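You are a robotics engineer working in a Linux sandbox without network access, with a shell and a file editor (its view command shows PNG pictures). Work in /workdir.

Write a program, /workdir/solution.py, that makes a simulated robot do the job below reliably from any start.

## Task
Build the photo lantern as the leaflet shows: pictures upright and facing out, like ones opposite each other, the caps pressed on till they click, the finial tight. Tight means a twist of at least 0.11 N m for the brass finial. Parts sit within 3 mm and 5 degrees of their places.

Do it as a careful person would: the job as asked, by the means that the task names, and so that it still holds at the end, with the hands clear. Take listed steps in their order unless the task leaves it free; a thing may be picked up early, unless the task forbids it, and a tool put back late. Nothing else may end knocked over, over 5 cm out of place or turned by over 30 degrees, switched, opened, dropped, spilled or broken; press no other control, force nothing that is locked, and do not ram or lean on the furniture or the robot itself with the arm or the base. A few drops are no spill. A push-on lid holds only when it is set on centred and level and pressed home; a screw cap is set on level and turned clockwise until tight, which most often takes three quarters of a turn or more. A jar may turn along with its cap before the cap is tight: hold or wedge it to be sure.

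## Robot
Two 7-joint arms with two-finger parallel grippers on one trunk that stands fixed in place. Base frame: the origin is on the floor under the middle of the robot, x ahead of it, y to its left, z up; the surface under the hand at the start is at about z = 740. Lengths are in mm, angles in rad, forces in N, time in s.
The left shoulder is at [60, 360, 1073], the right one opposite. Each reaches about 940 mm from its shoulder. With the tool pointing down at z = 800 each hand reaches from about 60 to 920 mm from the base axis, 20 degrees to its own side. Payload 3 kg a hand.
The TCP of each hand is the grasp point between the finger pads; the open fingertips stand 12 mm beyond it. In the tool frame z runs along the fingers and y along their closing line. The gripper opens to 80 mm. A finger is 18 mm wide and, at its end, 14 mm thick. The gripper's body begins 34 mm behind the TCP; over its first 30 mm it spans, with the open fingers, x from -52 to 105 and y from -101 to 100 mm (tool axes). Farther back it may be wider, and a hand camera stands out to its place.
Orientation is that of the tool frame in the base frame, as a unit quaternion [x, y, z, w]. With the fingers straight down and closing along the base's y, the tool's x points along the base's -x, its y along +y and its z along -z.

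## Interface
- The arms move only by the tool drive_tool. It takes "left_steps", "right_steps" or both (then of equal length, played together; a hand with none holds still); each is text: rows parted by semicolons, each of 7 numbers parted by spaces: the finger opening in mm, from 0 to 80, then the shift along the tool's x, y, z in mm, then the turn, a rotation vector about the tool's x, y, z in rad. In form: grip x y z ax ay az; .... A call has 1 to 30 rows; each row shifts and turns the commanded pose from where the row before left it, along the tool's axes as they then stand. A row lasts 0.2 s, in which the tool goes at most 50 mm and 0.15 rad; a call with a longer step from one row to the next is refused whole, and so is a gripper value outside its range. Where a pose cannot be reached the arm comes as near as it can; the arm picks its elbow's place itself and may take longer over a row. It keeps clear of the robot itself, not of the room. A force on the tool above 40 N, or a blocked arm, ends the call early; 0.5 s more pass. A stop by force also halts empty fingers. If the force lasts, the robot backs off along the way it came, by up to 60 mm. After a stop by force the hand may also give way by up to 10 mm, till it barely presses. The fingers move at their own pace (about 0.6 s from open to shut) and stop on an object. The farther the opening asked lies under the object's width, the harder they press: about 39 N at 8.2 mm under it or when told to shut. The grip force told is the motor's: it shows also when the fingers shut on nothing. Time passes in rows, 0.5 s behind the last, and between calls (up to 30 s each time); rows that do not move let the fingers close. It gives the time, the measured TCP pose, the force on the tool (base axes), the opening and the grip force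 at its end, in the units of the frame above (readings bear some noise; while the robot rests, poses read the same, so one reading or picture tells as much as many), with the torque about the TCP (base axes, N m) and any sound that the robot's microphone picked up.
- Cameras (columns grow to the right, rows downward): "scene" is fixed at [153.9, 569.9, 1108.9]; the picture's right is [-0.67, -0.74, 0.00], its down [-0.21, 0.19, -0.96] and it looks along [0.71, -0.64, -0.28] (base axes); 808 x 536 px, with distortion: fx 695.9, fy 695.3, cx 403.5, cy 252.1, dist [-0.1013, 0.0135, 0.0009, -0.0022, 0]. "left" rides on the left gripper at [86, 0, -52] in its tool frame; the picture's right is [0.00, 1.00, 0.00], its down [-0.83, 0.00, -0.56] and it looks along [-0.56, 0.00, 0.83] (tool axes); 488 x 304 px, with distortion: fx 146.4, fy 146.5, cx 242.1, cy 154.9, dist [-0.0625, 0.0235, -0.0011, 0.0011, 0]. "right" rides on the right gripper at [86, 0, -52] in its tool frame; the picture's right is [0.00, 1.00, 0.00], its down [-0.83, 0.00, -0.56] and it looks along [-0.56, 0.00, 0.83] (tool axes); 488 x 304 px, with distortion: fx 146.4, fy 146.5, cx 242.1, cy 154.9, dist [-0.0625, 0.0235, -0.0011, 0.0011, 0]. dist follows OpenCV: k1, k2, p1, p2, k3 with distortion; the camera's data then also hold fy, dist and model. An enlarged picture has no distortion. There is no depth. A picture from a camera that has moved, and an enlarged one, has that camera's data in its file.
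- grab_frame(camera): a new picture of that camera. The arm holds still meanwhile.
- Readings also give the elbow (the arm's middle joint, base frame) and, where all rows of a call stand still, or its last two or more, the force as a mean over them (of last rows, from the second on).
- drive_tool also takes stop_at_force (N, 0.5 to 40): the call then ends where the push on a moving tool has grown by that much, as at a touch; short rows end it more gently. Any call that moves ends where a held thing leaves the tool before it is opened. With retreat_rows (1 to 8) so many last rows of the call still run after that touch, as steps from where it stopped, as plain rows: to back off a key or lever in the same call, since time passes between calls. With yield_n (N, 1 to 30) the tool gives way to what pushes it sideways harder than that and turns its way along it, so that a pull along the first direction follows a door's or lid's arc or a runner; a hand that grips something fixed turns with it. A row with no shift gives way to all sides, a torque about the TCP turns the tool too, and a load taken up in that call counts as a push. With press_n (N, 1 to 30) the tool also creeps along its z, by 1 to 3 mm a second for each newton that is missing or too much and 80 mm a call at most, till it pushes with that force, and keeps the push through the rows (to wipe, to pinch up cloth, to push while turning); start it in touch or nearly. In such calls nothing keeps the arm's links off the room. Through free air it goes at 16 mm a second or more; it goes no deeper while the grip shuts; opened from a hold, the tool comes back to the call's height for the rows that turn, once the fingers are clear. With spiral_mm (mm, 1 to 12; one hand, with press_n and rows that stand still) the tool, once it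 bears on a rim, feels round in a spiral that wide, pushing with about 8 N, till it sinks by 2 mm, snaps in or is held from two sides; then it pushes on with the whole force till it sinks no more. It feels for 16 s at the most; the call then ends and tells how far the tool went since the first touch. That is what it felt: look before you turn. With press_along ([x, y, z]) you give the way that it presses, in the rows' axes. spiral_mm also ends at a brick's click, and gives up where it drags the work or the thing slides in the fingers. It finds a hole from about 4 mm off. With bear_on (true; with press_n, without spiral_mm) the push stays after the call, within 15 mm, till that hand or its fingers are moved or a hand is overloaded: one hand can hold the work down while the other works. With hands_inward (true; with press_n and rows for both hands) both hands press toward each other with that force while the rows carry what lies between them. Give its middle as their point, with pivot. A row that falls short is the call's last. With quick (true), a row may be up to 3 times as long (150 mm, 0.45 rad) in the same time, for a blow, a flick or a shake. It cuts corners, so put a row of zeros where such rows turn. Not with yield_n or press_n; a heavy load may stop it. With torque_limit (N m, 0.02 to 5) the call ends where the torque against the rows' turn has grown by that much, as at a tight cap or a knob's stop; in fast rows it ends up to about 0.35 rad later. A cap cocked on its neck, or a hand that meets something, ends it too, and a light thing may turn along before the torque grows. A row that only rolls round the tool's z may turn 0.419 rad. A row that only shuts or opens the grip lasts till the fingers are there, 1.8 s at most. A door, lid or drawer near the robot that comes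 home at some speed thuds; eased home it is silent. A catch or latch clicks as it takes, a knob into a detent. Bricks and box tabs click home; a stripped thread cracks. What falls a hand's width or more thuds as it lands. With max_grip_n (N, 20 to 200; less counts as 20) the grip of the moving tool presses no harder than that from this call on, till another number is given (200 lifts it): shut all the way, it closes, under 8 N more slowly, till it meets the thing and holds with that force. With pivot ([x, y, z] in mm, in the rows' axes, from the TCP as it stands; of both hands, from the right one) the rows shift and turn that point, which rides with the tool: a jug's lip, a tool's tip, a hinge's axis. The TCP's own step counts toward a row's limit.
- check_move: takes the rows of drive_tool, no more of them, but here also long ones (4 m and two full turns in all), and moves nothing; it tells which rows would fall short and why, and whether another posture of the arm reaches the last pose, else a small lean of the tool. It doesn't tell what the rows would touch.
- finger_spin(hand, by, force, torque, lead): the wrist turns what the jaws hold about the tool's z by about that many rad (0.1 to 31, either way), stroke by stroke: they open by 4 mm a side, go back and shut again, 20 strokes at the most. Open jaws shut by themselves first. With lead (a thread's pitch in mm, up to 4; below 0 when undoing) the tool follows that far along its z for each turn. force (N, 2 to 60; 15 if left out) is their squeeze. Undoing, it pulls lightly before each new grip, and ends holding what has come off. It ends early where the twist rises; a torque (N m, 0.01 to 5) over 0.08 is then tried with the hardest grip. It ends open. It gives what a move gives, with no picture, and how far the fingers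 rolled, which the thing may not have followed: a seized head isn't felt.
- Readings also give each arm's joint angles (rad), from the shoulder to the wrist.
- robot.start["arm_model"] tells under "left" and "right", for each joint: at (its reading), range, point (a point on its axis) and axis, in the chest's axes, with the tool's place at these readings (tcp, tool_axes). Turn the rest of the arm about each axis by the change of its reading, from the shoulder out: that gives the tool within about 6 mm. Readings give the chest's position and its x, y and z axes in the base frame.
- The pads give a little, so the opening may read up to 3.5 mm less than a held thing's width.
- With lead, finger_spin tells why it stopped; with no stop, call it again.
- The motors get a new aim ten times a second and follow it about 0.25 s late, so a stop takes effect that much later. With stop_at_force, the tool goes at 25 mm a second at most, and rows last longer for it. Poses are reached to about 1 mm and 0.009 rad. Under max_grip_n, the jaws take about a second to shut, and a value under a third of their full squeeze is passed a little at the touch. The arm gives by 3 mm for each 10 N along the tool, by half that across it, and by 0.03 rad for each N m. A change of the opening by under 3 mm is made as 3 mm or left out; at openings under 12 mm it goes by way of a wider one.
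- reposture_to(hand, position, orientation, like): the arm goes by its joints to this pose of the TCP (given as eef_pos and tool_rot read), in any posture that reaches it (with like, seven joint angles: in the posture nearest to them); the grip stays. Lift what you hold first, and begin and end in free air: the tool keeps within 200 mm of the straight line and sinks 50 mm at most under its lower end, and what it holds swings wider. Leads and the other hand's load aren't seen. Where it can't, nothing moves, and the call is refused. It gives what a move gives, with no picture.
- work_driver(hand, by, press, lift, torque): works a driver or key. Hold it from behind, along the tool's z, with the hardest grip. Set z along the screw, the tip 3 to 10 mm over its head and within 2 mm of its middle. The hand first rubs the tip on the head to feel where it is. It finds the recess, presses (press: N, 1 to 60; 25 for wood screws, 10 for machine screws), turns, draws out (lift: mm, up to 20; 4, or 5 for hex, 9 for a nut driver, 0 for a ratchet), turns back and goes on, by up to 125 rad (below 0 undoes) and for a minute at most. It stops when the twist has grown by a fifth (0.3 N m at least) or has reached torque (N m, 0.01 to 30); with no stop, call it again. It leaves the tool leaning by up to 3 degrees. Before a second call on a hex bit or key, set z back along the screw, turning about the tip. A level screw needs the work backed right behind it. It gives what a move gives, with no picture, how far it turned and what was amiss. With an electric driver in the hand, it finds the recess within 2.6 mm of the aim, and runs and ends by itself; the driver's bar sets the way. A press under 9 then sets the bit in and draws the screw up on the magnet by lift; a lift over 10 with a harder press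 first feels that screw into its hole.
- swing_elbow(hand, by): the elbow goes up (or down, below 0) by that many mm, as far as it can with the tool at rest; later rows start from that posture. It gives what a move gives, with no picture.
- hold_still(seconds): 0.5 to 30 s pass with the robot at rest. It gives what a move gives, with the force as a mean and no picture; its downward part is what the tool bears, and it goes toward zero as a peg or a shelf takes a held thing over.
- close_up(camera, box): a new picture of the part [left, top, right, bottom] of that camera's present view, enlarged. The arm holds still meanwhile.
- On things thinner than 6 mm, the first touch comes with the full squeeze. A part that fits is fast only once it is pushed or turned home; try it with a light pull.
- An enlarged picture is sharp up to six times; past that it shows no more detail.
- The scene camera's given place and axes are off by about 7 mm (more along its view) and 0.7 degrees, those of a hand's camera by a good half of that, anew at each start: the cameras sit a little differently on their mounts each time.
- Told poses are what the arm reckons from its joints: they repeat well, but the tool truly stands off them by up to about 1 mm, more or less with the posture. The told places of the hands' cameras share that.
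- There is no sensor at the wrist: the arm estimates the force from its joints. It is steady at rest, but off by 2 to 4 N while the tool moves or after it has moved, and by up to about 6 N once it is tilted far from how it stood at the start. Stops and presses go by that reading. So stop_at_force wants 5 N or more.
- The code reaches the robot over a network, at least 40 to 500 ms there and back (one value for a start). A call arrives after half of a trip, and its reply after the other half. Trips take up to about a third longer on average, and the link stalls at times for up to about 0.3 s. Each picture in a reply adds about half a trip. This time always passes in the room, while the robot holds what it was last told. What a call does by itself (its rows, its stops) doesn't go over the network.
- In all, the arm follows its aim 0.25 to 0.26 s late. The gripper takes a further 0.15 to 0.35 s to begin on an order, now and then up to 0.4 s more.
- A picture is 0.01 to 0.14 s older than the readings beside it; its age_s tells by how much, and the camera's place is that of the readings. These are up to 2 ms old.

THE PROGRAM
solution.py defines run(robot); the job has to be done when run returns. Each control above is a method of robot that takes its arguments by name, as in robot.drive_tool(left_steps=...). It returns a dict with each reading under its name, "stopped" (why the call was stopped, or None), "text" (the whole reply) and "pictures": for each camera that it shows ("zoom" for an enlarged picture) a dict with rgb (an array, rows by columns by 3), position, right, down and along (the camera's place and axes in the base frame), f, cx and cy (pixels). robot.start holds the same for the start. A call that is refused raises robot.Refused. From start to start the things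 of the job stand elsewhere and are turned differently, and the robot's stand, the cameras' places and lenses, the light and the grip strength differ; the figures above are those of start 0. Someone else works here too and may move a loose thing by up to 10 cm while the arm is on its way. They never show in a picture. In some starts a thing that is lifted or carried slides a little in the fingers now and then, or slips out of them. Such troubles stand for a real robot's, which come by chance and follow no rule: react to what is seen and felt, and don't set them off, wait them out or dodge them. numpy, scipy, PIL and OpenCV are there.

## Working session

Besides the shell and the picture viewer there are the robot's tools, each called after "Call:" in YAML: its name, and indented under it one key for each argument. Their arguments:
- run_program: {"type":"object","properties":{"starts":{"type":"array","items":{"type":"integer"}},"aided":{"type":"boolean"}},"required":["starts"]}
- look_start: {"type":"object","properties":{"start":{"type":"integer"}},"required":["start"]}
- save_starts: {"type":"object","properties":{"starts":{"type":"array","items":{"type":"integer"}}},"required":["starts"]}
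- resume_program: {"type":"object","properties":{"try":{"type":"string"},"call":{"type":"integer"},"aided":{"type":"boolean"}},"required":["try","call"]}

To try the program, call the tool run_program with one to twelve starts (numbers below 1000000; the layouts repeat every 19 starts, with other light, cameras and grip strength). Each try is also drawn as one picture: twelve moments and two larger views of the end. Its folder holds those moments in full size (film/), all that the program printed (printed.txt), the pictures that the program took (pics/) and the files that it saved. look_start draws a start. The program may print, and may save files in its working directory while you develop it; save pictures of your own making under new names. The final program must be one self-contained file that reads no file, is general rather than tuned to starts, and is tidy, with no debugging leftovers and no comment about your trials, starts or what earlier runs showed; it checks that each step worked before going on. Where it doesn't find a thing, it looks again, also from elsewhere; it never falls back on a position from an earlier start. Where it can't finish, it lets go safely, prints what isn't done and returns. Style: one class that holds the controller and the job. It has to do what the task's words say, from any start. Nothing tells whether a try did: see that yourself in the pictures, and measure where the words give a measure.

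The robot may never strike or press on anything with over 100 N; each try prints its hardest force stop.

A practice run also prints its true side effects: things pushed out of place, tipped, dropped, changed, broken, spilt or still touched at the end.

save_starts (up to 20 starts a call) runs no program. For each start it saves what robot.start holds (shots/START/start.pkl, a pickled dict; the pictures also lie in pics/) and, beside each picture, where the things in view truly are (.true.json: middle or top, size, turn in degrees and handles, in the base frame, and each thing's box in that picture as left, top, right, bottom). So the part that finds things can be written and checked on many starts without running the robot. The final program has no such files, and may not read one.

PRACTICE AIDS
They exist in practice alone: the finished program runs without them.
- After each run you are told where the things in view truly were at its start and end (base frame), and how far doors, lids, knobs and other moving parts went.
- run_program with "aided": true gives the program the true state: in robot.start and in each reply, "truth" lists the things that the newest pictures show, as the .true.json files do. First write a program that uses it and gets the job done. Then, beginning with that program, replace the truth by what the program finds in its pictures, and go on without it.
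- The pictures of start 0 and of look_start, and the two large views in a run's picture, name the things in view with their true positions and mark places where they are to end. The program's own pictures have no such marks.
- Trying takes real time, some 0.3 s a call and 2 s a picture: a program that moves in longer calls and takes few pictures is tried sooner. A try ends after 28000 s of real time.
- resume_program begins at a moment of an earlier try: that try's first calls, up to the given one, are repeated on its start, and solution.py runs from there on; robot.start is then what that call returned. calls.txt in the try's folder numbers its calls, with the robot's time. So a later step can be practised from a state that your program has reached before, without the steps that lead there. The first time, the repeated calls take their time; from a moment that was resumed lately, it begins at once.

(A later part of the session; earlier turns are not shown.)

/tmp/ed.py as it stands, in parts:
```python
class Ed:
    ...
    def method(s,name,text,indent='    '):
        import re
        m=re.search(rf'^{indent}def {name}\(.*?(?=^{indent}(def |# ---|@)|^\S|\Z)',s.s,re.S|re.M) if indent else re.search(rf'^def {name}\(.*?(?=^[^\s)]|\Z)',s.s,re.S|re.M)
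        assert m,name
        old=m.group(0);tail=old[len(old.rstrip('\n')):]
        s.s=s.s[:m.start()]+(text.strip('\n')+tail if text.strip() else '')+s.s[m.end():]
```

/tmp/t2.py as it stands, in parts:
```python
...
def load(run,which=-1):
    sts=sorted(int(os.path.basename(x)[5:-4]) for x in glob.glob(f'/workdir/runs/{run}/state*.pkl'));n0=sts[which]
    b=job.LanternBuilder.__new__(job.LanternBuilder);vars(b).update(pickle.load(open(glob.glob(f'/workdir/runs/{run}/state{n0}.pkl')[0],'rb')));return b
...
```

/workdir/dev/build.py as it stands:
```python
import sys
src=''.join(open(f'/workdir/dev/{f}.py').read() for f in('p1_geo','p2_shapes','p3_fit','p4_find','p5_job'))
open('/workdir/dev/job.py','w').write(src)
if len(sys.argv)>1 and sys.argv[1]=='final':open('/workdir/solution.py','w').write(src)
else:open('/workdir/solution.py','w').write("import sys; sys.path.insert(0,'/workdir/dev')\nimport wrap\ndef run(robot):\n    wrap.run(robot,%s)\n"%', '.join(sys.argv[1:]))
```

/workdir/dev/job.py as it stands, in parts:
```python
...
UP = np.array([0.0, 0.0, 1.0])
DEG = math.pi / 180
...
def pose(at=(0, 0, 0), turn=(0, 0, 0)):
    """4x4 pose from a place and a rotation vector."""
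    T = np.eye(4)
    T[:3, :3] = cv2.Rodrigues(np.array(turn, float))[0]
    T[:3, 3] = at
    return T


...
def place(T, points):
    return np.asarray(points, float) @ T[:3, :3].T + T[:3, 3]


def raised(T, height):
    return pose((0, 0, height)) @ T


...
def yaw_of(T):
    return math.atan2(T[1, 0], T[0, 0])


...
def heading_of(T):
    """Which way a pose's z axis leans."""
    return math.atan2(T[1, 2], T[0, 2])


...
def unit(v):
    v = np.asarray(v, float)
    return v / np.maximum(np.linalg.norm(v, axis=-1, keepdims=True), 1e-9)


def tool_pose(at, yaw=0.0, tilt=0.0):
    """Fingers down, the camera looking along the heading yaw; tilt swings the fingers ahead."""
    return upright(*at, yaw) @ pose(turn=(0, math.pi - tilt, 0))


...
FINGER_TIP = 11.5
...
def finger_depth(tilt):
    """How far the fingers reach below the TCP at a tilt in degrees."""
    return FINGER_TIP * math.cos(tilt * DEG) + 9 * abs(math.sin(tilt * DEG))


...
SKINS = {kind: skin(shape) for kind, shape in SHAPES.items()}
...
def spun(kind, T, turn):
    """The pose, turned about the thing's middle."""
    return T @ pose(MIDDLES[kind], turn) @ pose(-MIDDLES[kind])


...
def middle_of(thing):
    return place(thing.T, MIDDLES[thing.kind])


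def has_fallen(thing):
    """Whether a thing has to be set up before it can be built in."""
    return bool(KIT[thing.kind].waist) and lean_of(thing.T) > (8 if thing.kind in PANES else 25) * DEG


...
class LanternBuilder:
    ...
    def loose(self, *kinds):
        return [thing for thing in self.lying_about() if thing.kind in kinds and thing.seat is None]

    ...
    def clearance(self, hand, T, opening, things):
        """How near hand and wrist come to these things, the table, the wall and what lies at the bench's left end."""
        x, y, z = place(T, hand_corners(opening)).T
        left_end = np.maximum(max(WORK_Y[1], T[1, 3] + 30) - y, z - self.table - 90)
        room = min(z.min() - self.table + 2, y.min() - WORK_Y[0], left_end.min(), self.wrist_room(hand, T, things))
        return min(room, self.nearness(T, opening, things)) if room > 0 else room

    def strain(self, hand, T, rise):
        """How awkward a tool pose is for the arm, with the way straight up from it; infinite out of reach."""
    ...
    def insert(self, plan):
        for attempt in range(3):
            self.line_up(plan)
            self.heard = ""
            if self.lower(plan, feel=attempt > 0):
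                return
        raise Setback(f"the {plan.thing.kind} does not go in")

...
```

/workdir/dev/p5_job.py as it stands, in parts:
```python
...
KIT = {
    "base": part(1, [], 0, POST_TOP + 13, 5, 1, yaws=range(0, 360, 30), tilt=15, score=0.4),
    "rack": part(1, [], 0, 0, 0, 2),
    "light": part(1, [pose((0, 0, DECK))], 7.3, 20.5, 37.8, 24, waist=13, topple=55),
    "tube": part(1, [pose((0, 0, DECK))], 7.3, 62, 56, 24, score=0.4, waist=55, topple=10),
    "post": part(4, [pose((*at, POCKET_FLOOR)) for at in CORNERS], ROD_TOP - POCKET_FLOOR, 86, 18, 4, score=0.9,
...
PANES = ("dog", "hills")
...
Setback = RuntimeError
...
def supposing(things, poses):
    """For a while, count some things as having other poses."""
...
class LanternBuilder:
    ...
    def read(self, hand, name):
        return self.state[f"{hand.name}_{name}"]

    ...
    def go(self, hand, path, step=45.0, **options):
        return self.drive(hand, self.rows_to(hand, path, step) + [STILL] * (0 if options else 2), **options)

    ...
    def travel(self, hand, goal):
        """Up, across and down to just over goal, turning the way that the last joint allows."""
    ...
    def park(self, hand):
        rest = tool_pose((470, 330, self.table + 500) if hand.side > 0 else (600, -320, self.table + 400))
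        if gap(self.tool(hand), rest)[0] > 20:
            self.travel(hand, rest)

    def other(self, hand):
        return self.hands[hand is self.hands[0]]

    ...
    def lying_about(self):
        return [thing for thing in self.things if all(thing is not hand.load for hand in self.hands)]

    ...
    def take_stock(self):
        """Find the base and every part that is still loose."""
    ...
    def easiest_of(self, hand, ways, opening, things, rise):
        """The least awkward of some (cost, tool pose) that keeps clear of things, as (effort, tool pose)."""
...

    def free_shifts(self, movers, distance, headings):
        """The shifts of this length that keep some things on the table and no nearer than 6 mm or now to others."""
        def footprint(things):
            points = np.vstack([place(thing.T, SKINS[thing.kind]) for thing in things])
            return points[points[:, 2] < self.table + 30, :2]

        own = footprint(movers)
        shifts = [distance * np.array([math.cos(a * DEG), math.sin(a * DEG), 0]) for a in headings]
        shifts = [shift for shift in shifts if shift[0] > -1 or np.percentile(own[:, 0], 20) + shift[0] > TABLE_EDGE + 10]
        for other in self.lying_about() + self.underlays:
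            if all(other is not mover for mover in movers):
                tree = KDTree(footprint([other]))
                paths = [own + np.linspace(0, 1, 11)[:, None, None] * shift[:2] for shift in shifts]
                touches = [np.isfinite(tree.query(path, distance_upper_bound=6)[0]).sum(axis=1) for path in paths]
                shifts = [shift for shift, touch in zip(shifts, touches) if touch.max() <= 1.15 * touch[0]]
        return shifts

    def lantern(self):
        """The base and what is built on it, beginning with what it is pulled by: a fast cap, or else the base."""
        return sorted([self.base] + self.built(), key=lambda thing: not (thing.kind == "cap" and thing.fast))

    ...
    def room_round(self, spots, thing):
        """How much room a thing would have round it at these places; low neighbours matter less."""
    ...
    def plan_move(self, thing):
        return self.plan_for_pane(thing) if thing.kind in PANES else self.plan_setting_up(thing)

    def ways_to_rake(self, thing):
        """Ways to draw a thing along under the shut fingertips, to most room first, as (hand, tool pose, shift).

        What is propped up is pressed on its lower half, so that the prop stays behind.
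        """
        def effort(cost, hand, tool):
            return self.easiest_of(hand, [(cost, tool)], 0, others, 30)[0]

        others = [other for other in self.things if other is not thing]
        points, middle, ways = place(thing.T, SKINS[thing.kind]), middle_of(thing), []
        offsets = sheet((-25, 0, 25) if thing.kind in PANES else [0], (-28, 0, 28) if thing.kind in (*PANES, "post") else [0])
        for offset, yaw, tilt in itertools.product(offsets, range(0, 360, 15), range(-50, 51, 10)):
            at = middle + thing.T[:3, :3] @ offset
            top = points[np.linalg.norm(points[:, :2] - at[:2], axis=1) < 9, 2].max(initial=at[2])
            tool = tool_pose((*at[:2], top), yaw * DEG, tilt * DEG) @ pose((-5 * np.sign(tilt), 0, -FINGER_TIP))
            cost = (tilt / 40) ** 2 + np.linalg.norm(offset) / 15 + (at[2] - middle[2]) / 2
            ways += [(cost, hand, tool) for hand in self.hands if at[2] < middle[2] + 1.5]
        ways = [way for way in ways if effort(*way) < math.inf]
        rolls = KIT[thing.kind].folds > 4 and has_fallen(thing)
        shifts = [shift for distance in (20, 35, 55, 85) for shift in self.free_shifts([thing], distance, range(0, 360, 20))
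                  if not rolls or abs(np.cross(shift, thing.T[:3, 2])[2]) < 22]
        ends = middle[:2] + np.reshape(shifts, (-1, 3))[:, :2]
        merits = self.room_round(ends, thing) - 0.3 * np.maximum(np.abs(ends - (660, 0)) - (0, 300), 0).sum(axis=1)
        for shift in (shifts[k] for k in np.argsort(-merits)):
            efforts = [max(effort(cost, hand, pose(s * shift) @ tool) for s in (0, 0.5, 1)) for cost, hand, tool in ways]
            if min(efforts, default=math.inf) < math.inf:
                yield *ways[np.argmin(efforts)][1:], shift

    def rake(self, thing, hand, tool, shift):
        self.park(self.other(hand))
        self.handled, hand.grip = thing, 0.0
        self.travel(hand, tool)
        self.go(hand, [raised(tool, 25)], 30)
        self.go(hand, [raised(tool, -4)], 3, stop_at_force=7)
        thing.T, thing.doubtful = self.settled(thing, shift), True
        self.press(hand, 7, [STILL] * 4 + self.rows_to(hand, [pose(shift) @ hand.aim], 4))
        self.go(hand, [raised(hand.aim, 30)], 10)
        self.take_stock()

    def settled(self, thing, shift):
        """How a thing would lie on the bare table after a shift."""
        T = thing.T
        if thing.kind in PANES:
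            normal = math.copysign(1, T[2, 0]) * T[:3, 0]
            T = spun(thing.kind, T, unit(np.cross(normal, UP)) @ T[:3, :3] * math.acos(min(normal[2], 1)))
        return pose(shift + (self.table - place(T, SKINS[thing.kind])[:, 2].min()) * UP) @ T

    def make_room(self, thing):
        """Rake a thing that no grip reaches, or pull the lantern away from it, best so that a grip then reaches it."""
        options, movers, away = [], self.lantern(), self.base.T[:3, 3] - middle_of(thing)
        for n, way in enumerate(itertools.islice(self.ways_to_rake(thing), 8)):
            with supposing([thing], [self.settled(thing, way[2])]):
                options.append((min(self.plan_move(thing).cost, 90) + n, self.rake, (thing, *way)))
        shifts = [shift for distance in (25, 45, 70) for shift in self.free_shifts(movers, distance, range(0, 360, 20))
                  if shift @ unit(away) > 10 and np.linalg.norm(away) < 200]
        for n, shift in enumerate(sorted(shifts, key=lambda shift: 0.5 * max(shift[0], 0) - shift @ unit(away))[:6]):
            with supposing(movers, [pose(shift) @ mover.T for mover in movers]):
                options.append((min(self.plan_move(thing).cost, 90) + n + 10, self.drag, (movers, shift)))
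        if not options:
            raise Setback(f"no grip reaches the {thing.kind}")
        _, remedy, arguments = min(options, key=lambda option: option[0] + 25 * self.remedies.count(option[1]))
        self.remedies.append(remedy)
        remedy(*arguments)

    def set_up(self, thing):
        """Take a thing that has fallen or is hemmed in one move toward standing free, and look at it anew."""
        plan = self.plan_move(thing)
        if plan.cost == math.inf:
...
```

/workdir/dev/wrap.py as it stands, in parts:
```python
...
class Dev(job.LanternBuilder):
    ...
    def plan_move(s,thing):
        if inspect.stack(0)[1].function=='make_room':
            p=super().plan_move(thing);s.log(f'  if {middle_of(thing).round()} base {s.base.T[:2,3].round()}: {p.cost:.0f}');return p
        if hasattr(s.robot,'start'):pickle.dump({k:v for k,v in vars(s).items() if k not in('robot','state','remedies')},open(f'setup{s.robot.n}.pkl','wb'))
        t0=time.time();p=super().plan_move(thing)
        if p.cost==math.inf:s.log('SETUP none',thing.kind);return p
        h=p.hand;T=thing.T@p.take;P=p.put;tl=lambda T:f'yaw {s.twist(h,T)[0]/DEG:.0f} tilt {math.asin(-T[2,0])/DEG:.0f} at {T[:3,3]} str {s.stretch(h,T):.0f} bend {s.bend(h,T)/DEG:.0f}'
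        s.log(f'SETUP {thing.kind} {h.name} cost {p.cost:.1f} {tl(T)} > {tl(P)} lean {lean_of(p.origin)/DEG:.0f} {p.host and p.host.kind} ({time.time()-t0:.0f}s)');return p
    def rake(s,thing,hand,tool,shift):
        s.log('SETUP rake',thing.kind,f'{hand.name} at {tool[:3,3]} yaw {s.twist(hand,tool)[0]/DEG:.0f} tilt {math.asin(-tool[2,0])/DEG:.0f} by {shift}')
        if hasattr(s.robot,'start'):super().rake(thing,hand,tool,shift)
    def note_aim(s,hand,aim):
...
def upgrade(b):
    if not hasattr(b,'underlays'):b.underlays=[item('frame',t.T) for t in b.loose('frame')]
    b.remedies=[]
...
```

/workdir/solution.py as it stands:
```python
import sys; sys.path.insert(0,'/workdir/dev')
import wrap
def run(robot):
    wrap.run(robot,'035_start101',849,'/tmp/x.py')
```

```bash
cd /workdir/dev && python3 build.py >/dev/null && (timeout 1500 python3 virt.py 1 job > /tmp/virt1.txt 2>&1 &) ; cat > /tmp/t5.py <<'E'
import sys;sys.path.insert(0,'/workdir/dev')
from wrap import *
class L:
    n=0
    def log(s,*a):print('   ',*a,flush=True)
b=Dev.__new__(Dev);vars(b).update(pickle.load(open('/workdir/runs/035_start101/setup860.pkl','rb')));b.robot=L();upgrade(b);b.failed=[]
t=[t for t in b.loose('hills') if has_fallen(t)][0];m=middle_of(t);print(m,t.T,b.table,[ (o.kind,o.T[:3,3].round(),round(yaw_of(o.T)/DEG)) for o in b.things if math.dist(o.T[:3,3],m)<250])
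others=[o for o in b.things if o is not t]
for hand in b.hands:
  for tilt in (0,10,20,30,40,50):
    R=[]
    for yaw in range(0,360,15):
        tool=tool_pose((m[0],m[1],b.table+2.4+finger_depth(tilt)),yaw*DEG,tilt*DEG)
        R.append((b.strain(hand,tool,30),b.clearance(hand,tool,0,others),yaw))
    print(hand.name,tilt,[(round(a,1),round(c,1),y) for a,c,y in R if a<1e9])
E
python3 /tmp/t5.py
```

```text
[834.08 104.74 741.46] [[ -0.    -0.02   1.   791.09]
 [ -0.     1.     0.02 103.95]
 [ -1.    -0.    -0.   741.57]
 [  0.     0.     0.     1.  ]] 740.2996240564938 [('base', array([707.,  34., 740.]), -7), ('leaflet', array([934.,  10., 740.]), -4), ('tube', array([707.,  34., 765.]), -82), ('post', array([746., -16., 760.]), 83), ('post', array([668.,  85., 760.]), 83), ('post', array([758.,  73., 760.]), 173), ('board', array([ 833., -134.,  752.]), 9), ('board', array([827., -79., 752.]), 7), ('light', array([707.,  34., 764.]), -98), ('dog', array([752.,  28., 765.]), 173), ('dog', array([663.,  40., 763.]), -7), ('rack', array([786., 253., 749.]), 2), ('post', array([657.,  -5., 760.]), 83), ('hills', array([701., -11., 764.]), 83), ('cap', array([596.,  47., 740.]), 0), ('hills', array([791., 104., 742.]), -128)]
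left 0 []
left 10 [(4.2, 1.3, 0), (5.0, -7.5, 15), (4.4, -21.3, 315), (3.9, -8.6, 330), (3.8, -0.9, 345)]
left 20 [(1.9, np.float64(-11.5), 0), (2.0, np.float64(-11.3), 15), (2.8, np.float64(-5.4), 30), (5.6, -16.0, 45), (3.8, -6.7, 285), (2.1, -20.6, 300), (1.8, -22.4, 315), (1.8, -20.2, 330), (1.8, np.float64(-5.8), 345)]
left 30 [(1.8, np.float64(-4.7), 0), (1.9, np.float64(-10.6), 15), (2.0, np.float64(-19.6), 30), (3.9, np.float64(-8.2), 45), (2.2, -4.3, 285), (1.7, -14.7, 300), (1.7, -21.9, 315), (1.7, np.float64(-8.3), 330), (1.8, np.float64(-17.2), 345)]
left 40 [(1.8, np.float64(-15.2), 0), (1.8, np.float64(-15.2), 15), (1.9, np.float64(-15.2), 30), (3.1, np.float64(-16.9), 45), (1.8, np.float64(-15.2), 285), (1.7, np.float64(-15.2), 300), (1.7, np.float64(-15.2), 315), (1.7, np.float64(-15.2), 330), (1.7, np.float64(-29.1), 345)]
left 50 [(2.8, np.float64(-34.5), 0), (5.7, np.float64(-34.5), 15), (1.9, np.float64(-34.5), 30), (3.0, np.float64(-34.5), 45), (1.7, np.float64(-34.5), 285), (1.7, np.float64(-34.5), 300), (3.8, np.float64(-34.5), 315), (2.3, np.float64(-34.5), 330), (2.2, np.float64(-34.5), 345)]
right 0 []
right 10 []
right 20 []
right 30 []
right 40 []
right 50 []
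```

```bash
cd /workdir/dev && timeout 560 python3 /tmp/t4.py '029_*/setup*' '03[0-3]_*/setup*' 2>&1 | grep -v '^      if' | cut -c1-170
```

```text
032_start101/setup1038.pkl dog [844. 112. 753.] 90 head 10 base [708.  34.]
    SETUP none dog
    SETUP rake dog left at [872.07 116.99 768.7 ] yaw -195 tilt -20 by [ -3.47 -19.7    0.  ]
4s
032_start106/setup490.pkl hills [745.  94. 777.] 61 head -111 base [720.  22.]
    SETUP hills left cost 38.4 yaw -98 tilt 25 at [747.27 115.43 779.35] str 586 bend 0 > yaw -120 tilt -5 at [668.5  354.72 754.83] str 525 bend 0 lean 90 None (0s)
032_start106/setup515.pkl hills [661. 340. 741.] 89 head -120 base [720.  22.]
    SETUP hills left cost 6.2 yaw -120 tilt -44 at [653.14 325.77 757.27] str 490 bend 0 > yaw -1 tilt 45 at [837.71 294.04 808.08] str 600 bend 15 lean 89 rack (0s)
032_start116/setup425.pkl dog [713. 269. 753.] 101 head 159 base [714.  31.]
    SETUP dog left cost 37.3 yaw -19 tilt 16 at [709.79 268.54 766.59] str 528 bend 0 > yaw 60 tilt 5 at [660.   300.   754.65] str 521 bend 0 lean 90 None (1s)
032_start116/setup479.pkl dog [687. 284. 741.] 90 head -160 base [714.  30.]
    SETUP dog left cost 38.8 yaw -160 tilt -5 at [687.46 283.86 754.63] str 542 bend 0 > yaw -120 tilt -5 at [620.   240.   754.65] str 493 bend 0 lean 90 None (1s)
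032_start116/setup501.pkl dog [620. 240. 742.] 90 head -120 base [714.  30.]
    SETUP dog left cost 7.0 yaw -120 tilt -50 at [604.05 211.61 757.  ] str 490 bend 0 > yaw 6 tilt 40 at [850.33 199.29 824.14] str 626 bend 12 lean 90 rack (0s)
032_start119/setup534.pkl hills [693. 174. 754.] 106 head 179 base [730.  14.]
    SETUP hills left cost 37.2 yaw -1 tilt 21 at [688.87 174.34 766.51] str 522 bend 0 > yaw 60 tilt 5 at [660.   340.   754.81] str 517 bend 0 lean 90 None (1s)
032_start119/setup559.pkl hills [658. 337. 742.] 90 head -120 base [730.  14.]
    SETUP hills left cost 6.2 yaw -120 tilt -45 at [649.66 322.64 757.26] str 487 bend 0 > yaw -7 tilt 45 at [832.04 316.03 808.31] str 593 bend 16 lean 90 rack (0s)
032_start15/setup593.pkl hills [747.  93. 765.] 90 head -128 base [766.   1.]
    SETUP hills left cost 39.1 yaw -128 tilt 20 at [766.88 119.08 780.1 ] str 688 bend 0 > yaw -105 tilt 20 at [668.54 311.88 756.79] str 551 bend 0 lean 90 None (1s)
032_start15/setup620.pkl hills [621. 160. 742.] 91 head -135 base [766.   1.]
    SETUP hills left cost 6.4 yaw -135 tilt -46 at [597.65 135.9  757.5 ] str 488 bend 0 > yaw -7 tilt 45 at [842.19 255.19 824.81] str 603 bend 13 lean 91 rack (0s)
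033_start101/setup1161.pkl cap [ 735. -106.  747.] 86 head -91 base [698.  50.]
    SETUP cap right cost 12.5 yaw 89 tilt 20 at [ 735.45 -107.21  754.79] str 624 bend 0 > yaw 90 tilt -55 at [ 620.   -320.    755.77] str 542 bend 0 lean 11 None (1s)
033_start101/setup1204.pkl cap [ 595. -358.  748.] 87 head 56 base [698.  50.]
    SETUP cap right cost 10.2 yaw 56 tilt -55 at [ 595.78 -356.78  755.32] str 597 bend 0 > yaw -60 tilt 30 at [ 620.   -320.    756.26] str 461 bend 0 lean 2 None (1s)
033_start101/setup1253.pkl cap [ 615. -329.  747.] 88 head -146 base [698.  50.]
    SETUP cap right cost 11.5 yaw 34 tilt 25 at [ 614.22 -329.62  755.33] str 430 bend 18 > yaw 90 tilt -55 at [ 620.   -320.    755.77] str 542 bend 0 lean 8 None (0s)
033_start101/setup1273.pkl cap [ 613. -335.  748.] 86 head -121 base [698.  50.]
    SETUP cap right cost 32.2 yaw 59 tilt -10 at [ 611.81 -335.86  754.25] str 497 bend 0 > yaw 60 tilt -5 at [ 620.  -320.   754.3] str 496 bend 0 lean 91 None (0s)
033_start101/setup1292.pkl cap [ 616. -315.  748.] 89 head -120 base [698.  50.]
    SETUP cap right cost 12.3 yaw 60 tilt 20 at [ 615.45 -316.45  755.53] str 454 bend 0 > yaw 90 tilt -55 at [ 620.   -320.    755.77] str 542 bend 0 lean 14 None (0s)
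033_start101/setup1456.pkl finial [644. -42. 750.] 117 head 104 base [698.  50.]
    SETUP finial right cost 44.2 yaw 104 tilt 25 at [644.78 -46.73 756.15] str 574 bend 0 > yaw -60 tilt 30 at [ 660.  -220.   756.3] str 526 bend 0 lean 112 None (2s)
033_start101/setup1478.pkl finial [ 661. -213.  750.] 117 head 90 base [698.  50.]
    SETUP finial right cost 19.0 yaw -90 tilt 30 at [ 661.47 -217.36  756.53] str 576 bend 0 > yaw 120 tilt -55 at [ 660.   -220.    755.77] str 536 bend 0 lean 32 None (
033_start101/setup709.pkl hills [832. 117. 753.] 90 head 2 base [707.  34.]
    SETUP none hills
    SETUP rake hills left at [803.96 115.51 768.92] yaw -90 tilt 20 by [ -3.47 -19.7    0.  ]
7s
033_start104/setup172.pkl tube [602. 470. 768.] 90 head -4 base [713.  13.]
    SETUP tube left cost 47.6 yaw -94 tilt -20 at [602.08 469.75 767.97] str 465 bend 0 > yaw -30 tilt -20 at [620.   220.   767.73] str 568 bend 0 lean 90 None (0s)
033_start104/setup831.pkl cap [ 566. -182.  747.] 89 head 29 base [714.  13.]
    SETUP cap left cost 11.5 yaw -151 tilt 30 at [ 567.19 -181.12  755.81] str 698 bend 0 > yaw -120 tilt -55 at [660.   220.   755.19] str 536 bend 0 lean 4 None (1s)
033_start104/setup951.pkl roof [ 790. -144.  759.] 127 head -60 base [713.  13.]
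    SETUP roof right cost 47.8 yaw 120 tilt -10 at [ 785.13 -135.28  766.85] str 672 bend 0 > yaw 60 tilt -10 at [ 660.   -220.    766.73] str 561 bend 0 lean 127 None (0
033_start106/setup1061.pkl cap [553. 100. 748.] 87 head -31 base [721.  21.]
    SETUP cap right cost 32.5 yaw 149 tilt -15 at [554.6   99.43 755.3 ] str 587 bend 0 > yaw 60 tilt -10 at [ 620.   -280.    755.23] str 512 bend 0 lean 92 None (1s)
033_start106/setup1061.pkl cap [707. 146. 749.] 88 head 80 base [721.  21.]
    SETUP cap right cost 53.7 yaw 155 tilt -40 at [706.91 145.38 757.02] str 703 bend 0 > yaw -0 tilt -40 at [ 620.   -280.    756.32] str 638 bend 0 lean 88 None (2s)
033_start106/setup1084.pkl cap [659. 222. 748.] 87 head -60 base [721.  21.]
    SETUP cap left cost 32.6 yaw -60 tilt 15 at [659.82 220.35 755.59] str 511 bend 0 > yaw 60 tilt 10 at [660.   220.   755.23] str 532 bend 0 lean 92 None (1s)
033_start106/setup1233.pkl cap [587. 151. 749.] 89 head 166 base [721.  21.]
    SETUP cap right cost 9.8 yaw 166 tilt -55 at [585.7  151.41 756.54] str 610 bend 0 > yaw 90 tilt 30 at [ 620.   -280.    756.18] str 491 bend 0 lean 4 None (2s)
033_start106/setup518.pkl post [812. -63. 750.] 90 head 162 base [721.  21.]
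    SETUP none post
    SETUP rake post right at [812.23 -64.5  771.26] yaw 90 tilt 30 by [ -3.47 -19.7    0.  ]
8s
033_start116/setup1104.pkl cap [721. 136. 748.] 87 head 110 base [715.  31.]
    SETUP cap left cost 10.6 yaw -70 tilt 30 at [720.24 137.   755.88] str 574 bend 0 > yaw -120 tilt -55 at [660.   280.   755.46] str 513 bend 0 lean 2 None (1s)
033_start116/setup172.pkl tube [734. 220. 769.] 90 head -84 base [714.  31.]
    SETUP tube left cost 47.6 yaw 6 tilt 20 at [733.72 220.41 768.59] str 555 bend 0 > yaw -90 tilt 20 at [620. 240. 768.] str 487 bend 0 lean 90 None (0s)
033_start119/setup504.pkl dog [791. 210. 764.] 91 head 173 base [785.   7.]
    SETUP dog left cost 37.7 yaw -7 tilt 1 at [790.9  210.08 776.5 ] str 662 bend 0 > yaw 60 tilt 0 at [620.  280.  754.2] str 491 bend 0 lean 90 None (0s)
033_start119/setup528.pkl dog [620. 281. 742.] 90 head -120 base [785.   7.]
    SETUP dog left cost 7.0 yaw -120 tilt -50 at [603.93 252.66 756.96] str 472 bend 0 > yaw -7 tilt 40 at [820.19 204.44 824.3 ] str 594 bend 8 lean 90 rack (0s)
```

```bash
cd /workdir/dev && cat /tmp/ed.py && rm -rf bak3 && mkdir bak3 && cp p?_*.py bak3/ && cat > /tmp/e1.py <<'E'
import sys;sys.path.insert(0,'/tmp')
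from ed import Ed
with Ed('p5_job.py') as e:
    e('''    def free_shifts(self, movers, distance, headings):
        """The shifts of this length that keep some things on the table and no nearer than 6 mm or now to others."""
        def footprint(things):
            points = np.vstack([place(thing.T, SKINS[thing.kind]) for thing in things])
            return points[points[:, 2] < self.table + 30, :2]

        own = footprint(movers)
''','''    def footprint(self, things):
        points = np.vstack([place(thing.T, SKINS[thing.kind]) for thing in things])
        return points[points[:, 2] < self.table + 30, :2]

    def free_shifts(self, movers, distance, headings):
        """The shifts of this length that keep some things on the table and no nearer than 6 mm or now to others."""
        own = self.footprint(movers)
''')
    e('KDTree(footprint([other]))','KDTree(self.footprint([other]))')
    e.method('ways_to_rake','''    def ways_to_push(self, thing):
        """Ways to push a thing along with the shut fingertips, to most room first, as (hand, tool pose, shift)."""
        @functools.cache
        def starts(x, y):
            """The tool poses just behind the thing for a push along (x, y), as (effort, hand, tool pose)."""
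            band = points[np.abs((points - middle) @ (y, -x, 0)) < 10]
            rear = band[np.argmin(band @ (x, y, 0))]
            behind = middle[:2] + ((rear - middle) @ (x, y, 0) - 20) * np.array([x, y])
            floors = {self.table: 0, max(self.table, round(rear[2] - 4)): 4} if rear[2] > self.table + 12 else {self.table: 0}
            ways = []
            for floor, yaw, tilt, hand in itertools.product(floors, range(0, 360, 15), range(-50, 51, 10), self.hands):
                tool = tool_pose((*behind, floor), yaw * DEG, tilt * DEG) @ pose((-9 * np.sign(tilt), 0, -FINGER_TIP))
                ways.append((self.easiest_of(hand, [(floors[floor] + (tilt / 40) ** 2, tool)], 0, self.things, 30)[0], hand, tool))
            return sorted((way for way in ways if way[0] < math.inf), key=lambda way: way[0])

        others = [other for other in self.things if other is not thing]
        points, middle = place(thing.T, SKINS[thing.kind]), middle_of(thing)
        rolls = KIT[thing.kind].folds > 4 and has_fallen(thing)
        headings = (heading_of(thing.T) if has_fallen(thing) else yaw_of(thing.T)) / DEG + np.arange(0, 360, 22.5)
        shifts = [shift for distance in (20, 35, 55, 85, 120) for shift in self.free_shifts([thing], distance, headings)
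                  if not rolls or abs(np.cross(shift, thing.T[:3, 2])[2]) < 22]
        ends = middle[:2] + np.reshape(shifts, (-1, 3))[:, :2]
        merits = self.room_round(ends, thing) - 0.3 * np.maximum(np.abs(ends - (660, 0)) - (0, 300), 0).sum(axis=1)
        for shift in (shifts[k] for k in np.argsort(-merits)):
            for _, hand, tool in starts(*unit(shift)[:2].round(3)):
                path = [pose(s * (shift + 8 * unit(shift))) @ tool for s in (0.25, 0.5, 0.75, 1)]
                if all(self.easiest_of(hand, [(0, T)], 0, others, 30)[0] < math.inf for T in path):
                    yield hand, tool, shift
                    break
''')
    e.method('rake','''    def push(self, thing, hand, tool, shift):
        self.park(self.other(hand))
        self.handled, hand.grip = thing, 0.0
        self.travel(hand, tool)
        self.go(hand, [raised(tool, 25)], 30, stop_at_force=9)
        self.go(hand, [raised(tool, -1)], 3, stop_at_force=7)
        thing.T, thing.doubtful = self.settled(thing, shift), True
        self.go(hand, [pose(shift + 8 * unit(shift)) @ hand.aim], 4, stop_at_force=15)
        self.go(hand, [pose(-3 * unit(shift)) @ hand.aim, raised(hand.aim, 30)], 10)
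        self.take_stock()
''')
    e.method('settled','''    def settled(self, thing, shift):
        """How a thing would lie after a shift: on the bare table, once it is off what props it."""
        T = pose(shift) @ thing.T
        others = self.footprint([other for other in self.lying_about() if other is not thing])
        if KDTree(others).query(place(T, SKINS[thing.kind])[:, :2])[0].min() < 2:
            return T
        if thing.kind in PANES:
            normal = math.copysign(1, T[2, 0]) * T[:3, 0]
            T = spun(thing.kind, T, unit(np.cross(normal, UP)) @ T[:3, :3] * math.acos(min(normal[2], 1)))
        return raised(T, self.table - place(T, SKINS[thing.kind])[:, 2].min())
''')
    e('"""Rake a thing that','"""Push a thing that')
    e('self.ways_to_rake(thing)','self.ways_to_push(thing)')
    e('self.rake, (thing','self.push, (thing')
s=open('wrap.py').read().replace('def rake(','def push(').replace('super().rake(','super().push(').replace('SETUP rake','SETUP push');open('wrap.py','w').write(s)
E
python3 /tmp/e1.py && python3 build.py && timeout 560 python3 /tmp/t4.py '032_start101/setup1038' '033_start101/setup709' '033_start106/setup518' '035_start101/setup860' 2>&1 | cut -c1-170; cat /tmp/virt1.txt
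```

```text
class Ed:
    def __init__(s,f):s.f='/workdir/dev/'+f;s.s=open(s.f).read()
    def __enter__(s):return s
    def __exit__(s,t,*a):
        if t is None:open(s.f,'w').write(s.s)
    def __call__(s,a,b):
        assert s.s.count(a)==1,(s.s.count(a),a)
        s.s=s.s.replace(a,b)
    def method(s,name,text,indent='    '):
        import re
        m=re.search(rf'^{indent}def {name}\(.*?(?=^{indent}(def |# ---|@)|^\S|\Z)',s.s,re.S|re.M) if indent else re.search(rf'^def {name}\(.*?(?=^[^\s)]|\Z)',s.s,re.S|re.M)
        assert m,name
        old=m.group(0);tail=old[len(old.rstrip('\n')):]
        s.s=s.s[:m.start()]+(text.strip('\n')+tail if text.strip() else '')+s.s[m.end():]
032_start101/setup1038.pkl dog [844. 112. 753.] 90 head 10 base [708.  34.]
    SETUP none dog
      if [832.  96. 742.] base [708.  34.]: inf
      if [844. 112. 753.] base [673. -26.]: inf
      if [844. 112. 753.] base [696. -35.]: inf
      if [844. 112. 753.] base [673.   5.]: inf
      if [844. 112. 753.] base [685.  -5.]: inf
      if [844. 112. 753.] base [700. -10.]: inf
      if [844. 112. 753.] base [684.  26.]: inf
    SETUP push dog left at [889.31 174.36 775.46] yaw -30 tilt 30 by [-11.38 -16.44   0.  ]
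7s
033_start101/setup709.pkl hills [832. 117. 753.] 90 head 2 base [707.  34.]
    SETUP none hills
      if [872.  79. 741.] base [707.  34.]: inf
      if [857.  93. 741.] base [707.  34.]: inf
      if [883.  97. 741.] base [707.  34.]: inf
      if [846. 103. 741.] base [707.  34.]: inf
      if [865. 105. 741.] base [707.  34.]: inf
      if [851. 110. 753.] base [707.  34.]: inf
      if [832. 117. 753.] base [672. -27.]: inf
      if [832. 117. 753.] base [695. -35.]: inf
      if [832. 117. 753.] base [673.   5.]: inf
      if [832. 117. 753.] base [684.  -5.]: inf
      if [832. 117. 753.] base [699. -10.]: inf
      if [832. 117. 753.] base [688.  18.]: inf
    SETUP push hills left at [779.58 175.87 774.89] yaw -120 tilt -10 by [ 39.94 -37.82   0.  ]
8s
033_start106/setup518.pkl post [812. -63. 750.] 90 head 162 base [721.  21.]
    SETUP none post
      if [818. -44. 750.] base [721.  21.]: inf
      if [812. -63. 750.] base [698.  60.]: 33
      if [812. -63. 750.] base [713.  66.]: 34
      if [812. -63. 750.] base [701.  38.]: 34
      if [812. -63. 750.] base [708.  43.]: 34
      if [812. -63. 750.] base [697.  30.]: 34
      if [812. -63. 750.] base [716.  46.]: 35
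    WAY base [-22.5   38.97   0.  ]
8s
035_start101/setup860.pkl hills [834. 105. 741.] 90 head 1 base [707.  34.]
    SETUP none hills
      if [834. 105. 741.] base [672. -27.]: 42
      if [834. 105. 741.] base [673.   5.]: 42
      if [834. 105. 741.] base [695. -35.]: 42
      if [834. 105. 741.] base [685.  -5.]: 42
      if [834. 105. 741.] base [699. -10.]: 42
      if [834. 105. 741.] base [684.  25.]: inf
    WAY base [-35.   -60.62   0.  ]
6s
1 5 3 9 6 6 5 7 6 6 6 4 6 6 6 6 3 5
3 6 3 8 4 4 4 7 9 6 5 3 6 6 6 6 3 5 post[-35 -20]
6 6 3 6 4 5 4 7 6 6 5 3 6 6 6 6 3 5
8 5 3 11 8 5 6 7 6 6 5 4 7 6 6 6 4 8
10 6 3 4 5 4 3 7 5 5 5 3 6 6 6 6 3 5
12 6 3 6 7 4 4 8 5 6 5 4 7 6 6 6 3 6
```

```bash
cd /workdir/dev && cat > /tmp/e1.py <<'E'
import sys;sys.path.insert(0,'/tmp')
from ed import Ed
with Ed('p5_job.py') as e:
    e('''            floors = {self.table: 0, max(self.table, round(rear[2] - 4)): 4} if rear[2] > self.table + 12 else {self.table: 0}
''','''            floors = [self.table] + [rear[2] - 4, rear[2] - 1] * int(rear[2] > self.table + 12)
''')
    e('''                ways.append((self.easiest_of(hand, [(floors[floor] + (tilt / 40) ** 2, tool)], 0, self.things, 30)[0], hand, tool))
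''','''                cost = (floor - self.table) / 3 + (tilt / 40) ** 2
                ways.append((self.easiest_of(hand, [(cost, tool)], 0, self.things, 30)[0], hand, tool))
''')
    e('''        self.go(hand, [raised(tool, -1)], 3, stop_at_force=7)
        thing.T, thing.doubtful = self.settled(thing, shift), True
        self.go(hand, [pose(shift + 8 * unit(shift)) @ hand.aim], 4, stop_at_force=15)
''','''        touched = bool(self.go(hand, [raised(tool, -2)], 2, stop_at_force=7))
        thing.T, thing.doubtful = self.settled(thing, shift), True
        start = raised(hand.aim, 0.4 * touched)
        self.go(hand, [start, pose(shift + 8 * unit(shift)) @ start], 4, stop_at_force=15)
''')
    e('''- 0.3 * np.maximum(np.abs(ends - (660, 0))''','''- np.maximum(np.abs(ends - (660, 0))''')
E
python3 /tmp/e1.py && python3 build.py && timeout 560 python3 /tmp/t4.py '032_start101/setup1038' '033_start101/setup709' '033_start106/setup518' 2>&1 | cut -c1-170; cat /tmp/virt1.txt | tail -4
```

```text
032_start101/setup1038.pkl dog [844. 112. 753.] 90 head 10 base [708.  34.]
    SETUP none dog
      if [836.  78. 742.] base [708.  34.]: inf
      if [832.  96. 742.] base [708.  34.]: inf
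      if [840.  93. 742.] base [708.  34.]: inf
      if [844. 112. 753.] base [673. -26.]: inf
      if [844. 112. 753.] base [696. -35.]: inf
      if [844. 112. 753.] base [673.   5.]: inf
      if [844. 112. 753.] base [685.  -5.]: inf
      if [844. 112. 753.] base [700. -10.]: inf
      if [844. 112. 753.] base [684.  26.]: inf
    SETUP push dog left at [861.74 173.9  776.88] yaw -195 tilt -20 by [ -7.39 -34.21   0.  ]
10s
033_start101/setup709.pkl hills [832. 117. 753.] 90 head 2 base [707.  34.]
    SETUP none hills
      if [833.  62. 741.] base [707.  34.]: inf
      if [854.  67. 741.] base [707.  34.]: inf
      if [833.  82. 741.] base [707.  34.]: inf
      if [846.  85. 741.] base [707.  34.]: inf
      if [832.  97. 741.] base [707.  34.]: inf
      if [840.  99. 741.] base [707.  34.]: inf
      if [846. 103. 741.] base [707.  34.]: inf
      if [857.  93. 741.] base [707.  34.]: inf
      if [832. 117. 753.] base [672. -27.]: inf
      if [832. 117. 753.] base [695. -35.]: inf
      if [832. 117. 753.] base [673.   5.]: inf
      if [832. 117. 753.] base [684.  -5.]: inf
      if [832. 117. 753.] base [699. -10.]: inf
      if [832. 117. 753.] base [688.  18.]: inf
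    SETUP push hills left at [837.26 174.78 776.85] yaw 0 tilt 10 by [  1.5  -54.98   0.  ]
8s
033_start106/setup518.pkl post [812. -63. 750.] 90 head 162 base [721.  21.]
    SETUP none post
      if [818. -44. 750.] base [721.  21.]: inf
      if [812. -63. 750.] base [698.  60.]: 33
      if [812. -63. 750.] base [713.  66.]: 34
      if [812. -63. 750.] base [701.  38.]: 34
      if [812. -63. 750.] base [708.  43.]: 34
      if [812. -63. 750.] base [697.  30.]: 34
      if [812. -63. 750.] base [716.  46.]: 35
    WAY base [-22.5   38.97   0.  ]
8s
12 6 3 6 7 4 4 8 5 6 5 4 7 6 6 6 3 6
14 6 3 6 10 5 6 7 5 5 6 4 6 6 6 6 3 5
16 6 3 8 6 4 4 10 5 9 6 4 7 7 6 6 3 6
18 5 3 8 8 5 8 6 6 5 6 4 7 6 6 7 3 5
```

```bash
cd /workdir/dev && cat > /tmp/e1.py <<'E'
import sys;sys.path.insert(0,'/tmp')
from ed import Ed
with Ed('p5_job.py') as e:
    e.method('make_room','''    def make_room(self, thing):
        """Push a thing that no grip reaches, or pull the lantern away: so that a grip does, or that it lies flat."""
        def prospect(shift):
            return min(self.plan_move(thing).cost, 80 + middle_of(thing)[2] - self.table) + np.linalg.norm(shift) / 8

        options, movers, away = [], self.lantern(), self.base.T[:3, 3] - middle_of(thing)
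        for hand, tool, shift in itertools.islice(self.ways_to_push(thing), 12):
            with supposing([thing], [self.settled(thing, shift)]):
                options.append((prospect(shift), self.push, (thing, hand, tool, shift)))
        shifts = [shift for distance in (25, 45, 70) for shift in self.free_shifts(movers, distance, range(0, 360, 20))
                  if shift @ unit(away) > 10 and np.linalg.norm(away) < 200]
        for shift in sorted(shifts, key=lambda shift: 0.5 * max(shift[0], 0) - shift @ unit(away))[:6]:
            with supposing(movers, [pose(shift) @ mover.T for mover in movers]):
                options.append((prospect(shift) + 10, self.drag, (movers, shift)))
        if not options:
            raise Setback(f"no grip reaches the {thing.kind}")
        _, remedy, arguments = min(options, key=lambda option: option[0] + 25 * self.remedies.count(option[1]))
        self.remedies.append(remedy)
        remedy(*arguments)
''')
s=open('wrap.py').read().replace("inspect.stack(0)[1].function=='make_room'","inspect.stack(0)[1].function=='prospect'");open('wrap.py','w').write(s)
E
python3 /tmp/e1.py && python3 build.py "{101:('033',699,'hills'),106:('033',518,'post'),104:('033',149,'tube'),116:('033',149,'tube'),15:('033',981,'cap')}"; grep -n "====" ../runs/033_start106/log.txt | sed -n 1,14p; cat /tmp/virt1.txt | tail -2;  (timeout 1500 python3 virt.py 0 job > /tmp/virt0.txt 2>&1 &)
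```

```text
70:==== light call 81 real 65 cpu 10
111:==== tube call 116 real 107 cpu 17
138:==== tube call 140 real 134 cpu 22
158:==== tube call 163 real 157 cpu 28
246:==== tube call 268 real 384 cpu 126
307:==== post call 329 real 456 cpu 137
352:==== post call 367 real 509 cpu 141
381:==== post call 392 real 538 cpu 146
398:==== post call 413 real 560 cpu 151
464:==== post call 481 real 634 cpu 157
507:==== post call 518 real 693 cpu 161
524:==== post call 536 real 709 cpu 166
555:==== post call 576 real 750 cpu 178
586:==== post call 616 real 785 cpu 184
16 6 3 8 6 4 4 10 5 9 6 4 7 7 6 6 3 6
18 5 3 8 8 5 8 6 6 5 6 4 7 6 6 7 3 5
```

Call:
resume_program:
  try: "033_start101"
  call: 699

```text
start 101: the program ran to its end; ended at 1869 s after 335 calls; force stops 0; side effects: none; picture: runs/038_start101/film.png
truly, at the start (base frame, mm): lantern base middle [707.0, 35.0, 804.0], turned -97.0 degrees; battery tea light middle [680.0, 176.0, 760.0], turned -168.0 degrees; diffuser tube middle [671.0, 267.0, 775.0], turned -169.0 degrees; top frame middle [680.0, -286.0, 752.0], turned -99.0 degrees; lantern roof middle [721.0, -162.0, 766.0], turned -84.0 degrees; corner post middle [827.0, -78.0, 798.0], turned -84.0 degrees; dog picture pane middle [742.0, 308.0, 791.0], turned -89.0 degrees; corner post middle [833.0, -134.0, 798.0], turned -84.0 degrees; hills picture pane middle [745.0, 196.0, 791.0], turned -89.0 degrees; corner post middle [839.0, -190.0, 798.0], turned -84.0 degrees; dog picture pane middle [835.0, 198.0, 791.0], turned -89.0 degrees; corner post middle [845.0, -245.0, 798.0], turned -84.0 degrees; hills picture pane middle [832.0, 310.0, 791.0], turned -89.0 degrees; push cap middle [591.0, 82.0, 747.0],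 turned 161.0 degrees; push cap middle [596.0, 47.0, 747.0], turned 152.0 degrees; push cap middle [579.0, 4.0, 747.0], turned 161.0 degrees
truly, at the end (base frame, mm): lantern base middle [660.0, 0.0, 804.0], turned -100.0 degrees; diffuser tube middle [661.0, 1.0, 799.0], turned 121.0 degrees; top frame middle [680.0, -286.0, 752.0], turned -99.0 degrees; lantern roof middle [721.0, -162.0, 766.0], turned -84.0 degrees; corner post middle [713.0, 36.0, 805.0], turned -96.0 degrees; dog picture pane middle [705.0, -8.0, 807.0], turned 80.0 degrees; corner post middle [608.0, -37.0, 805.0], turned -11.0 degrees; hills picture pane middle [800.0, 63.0, 741.0], turned -88.0 degrees; corner post middle [624.0, 52.0, 805.0], turned -11.0 degrees; dog picture pane middle [616.0, 8.0, 807.0], turned -100.0 degrees; corner post middle [697.0, -52.0, 805.0], turned -10.0 degrees; hills picture pane middle [652.0, -45.0, 807.0], turned -10.0 degrees; push cap middle [591.0, 82.0, 747.0], turned 161.0 degrees; push cap middle [596.0, 47.0, 747.0], turned 152.0 degrees; push cap middle [579.0, 4.0, 747.0], turned 161.0 degrees; push cap middle [590.0, -111.0, 747.0], turned 174.0 degrees
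gave up hills
The lantern is built.
```

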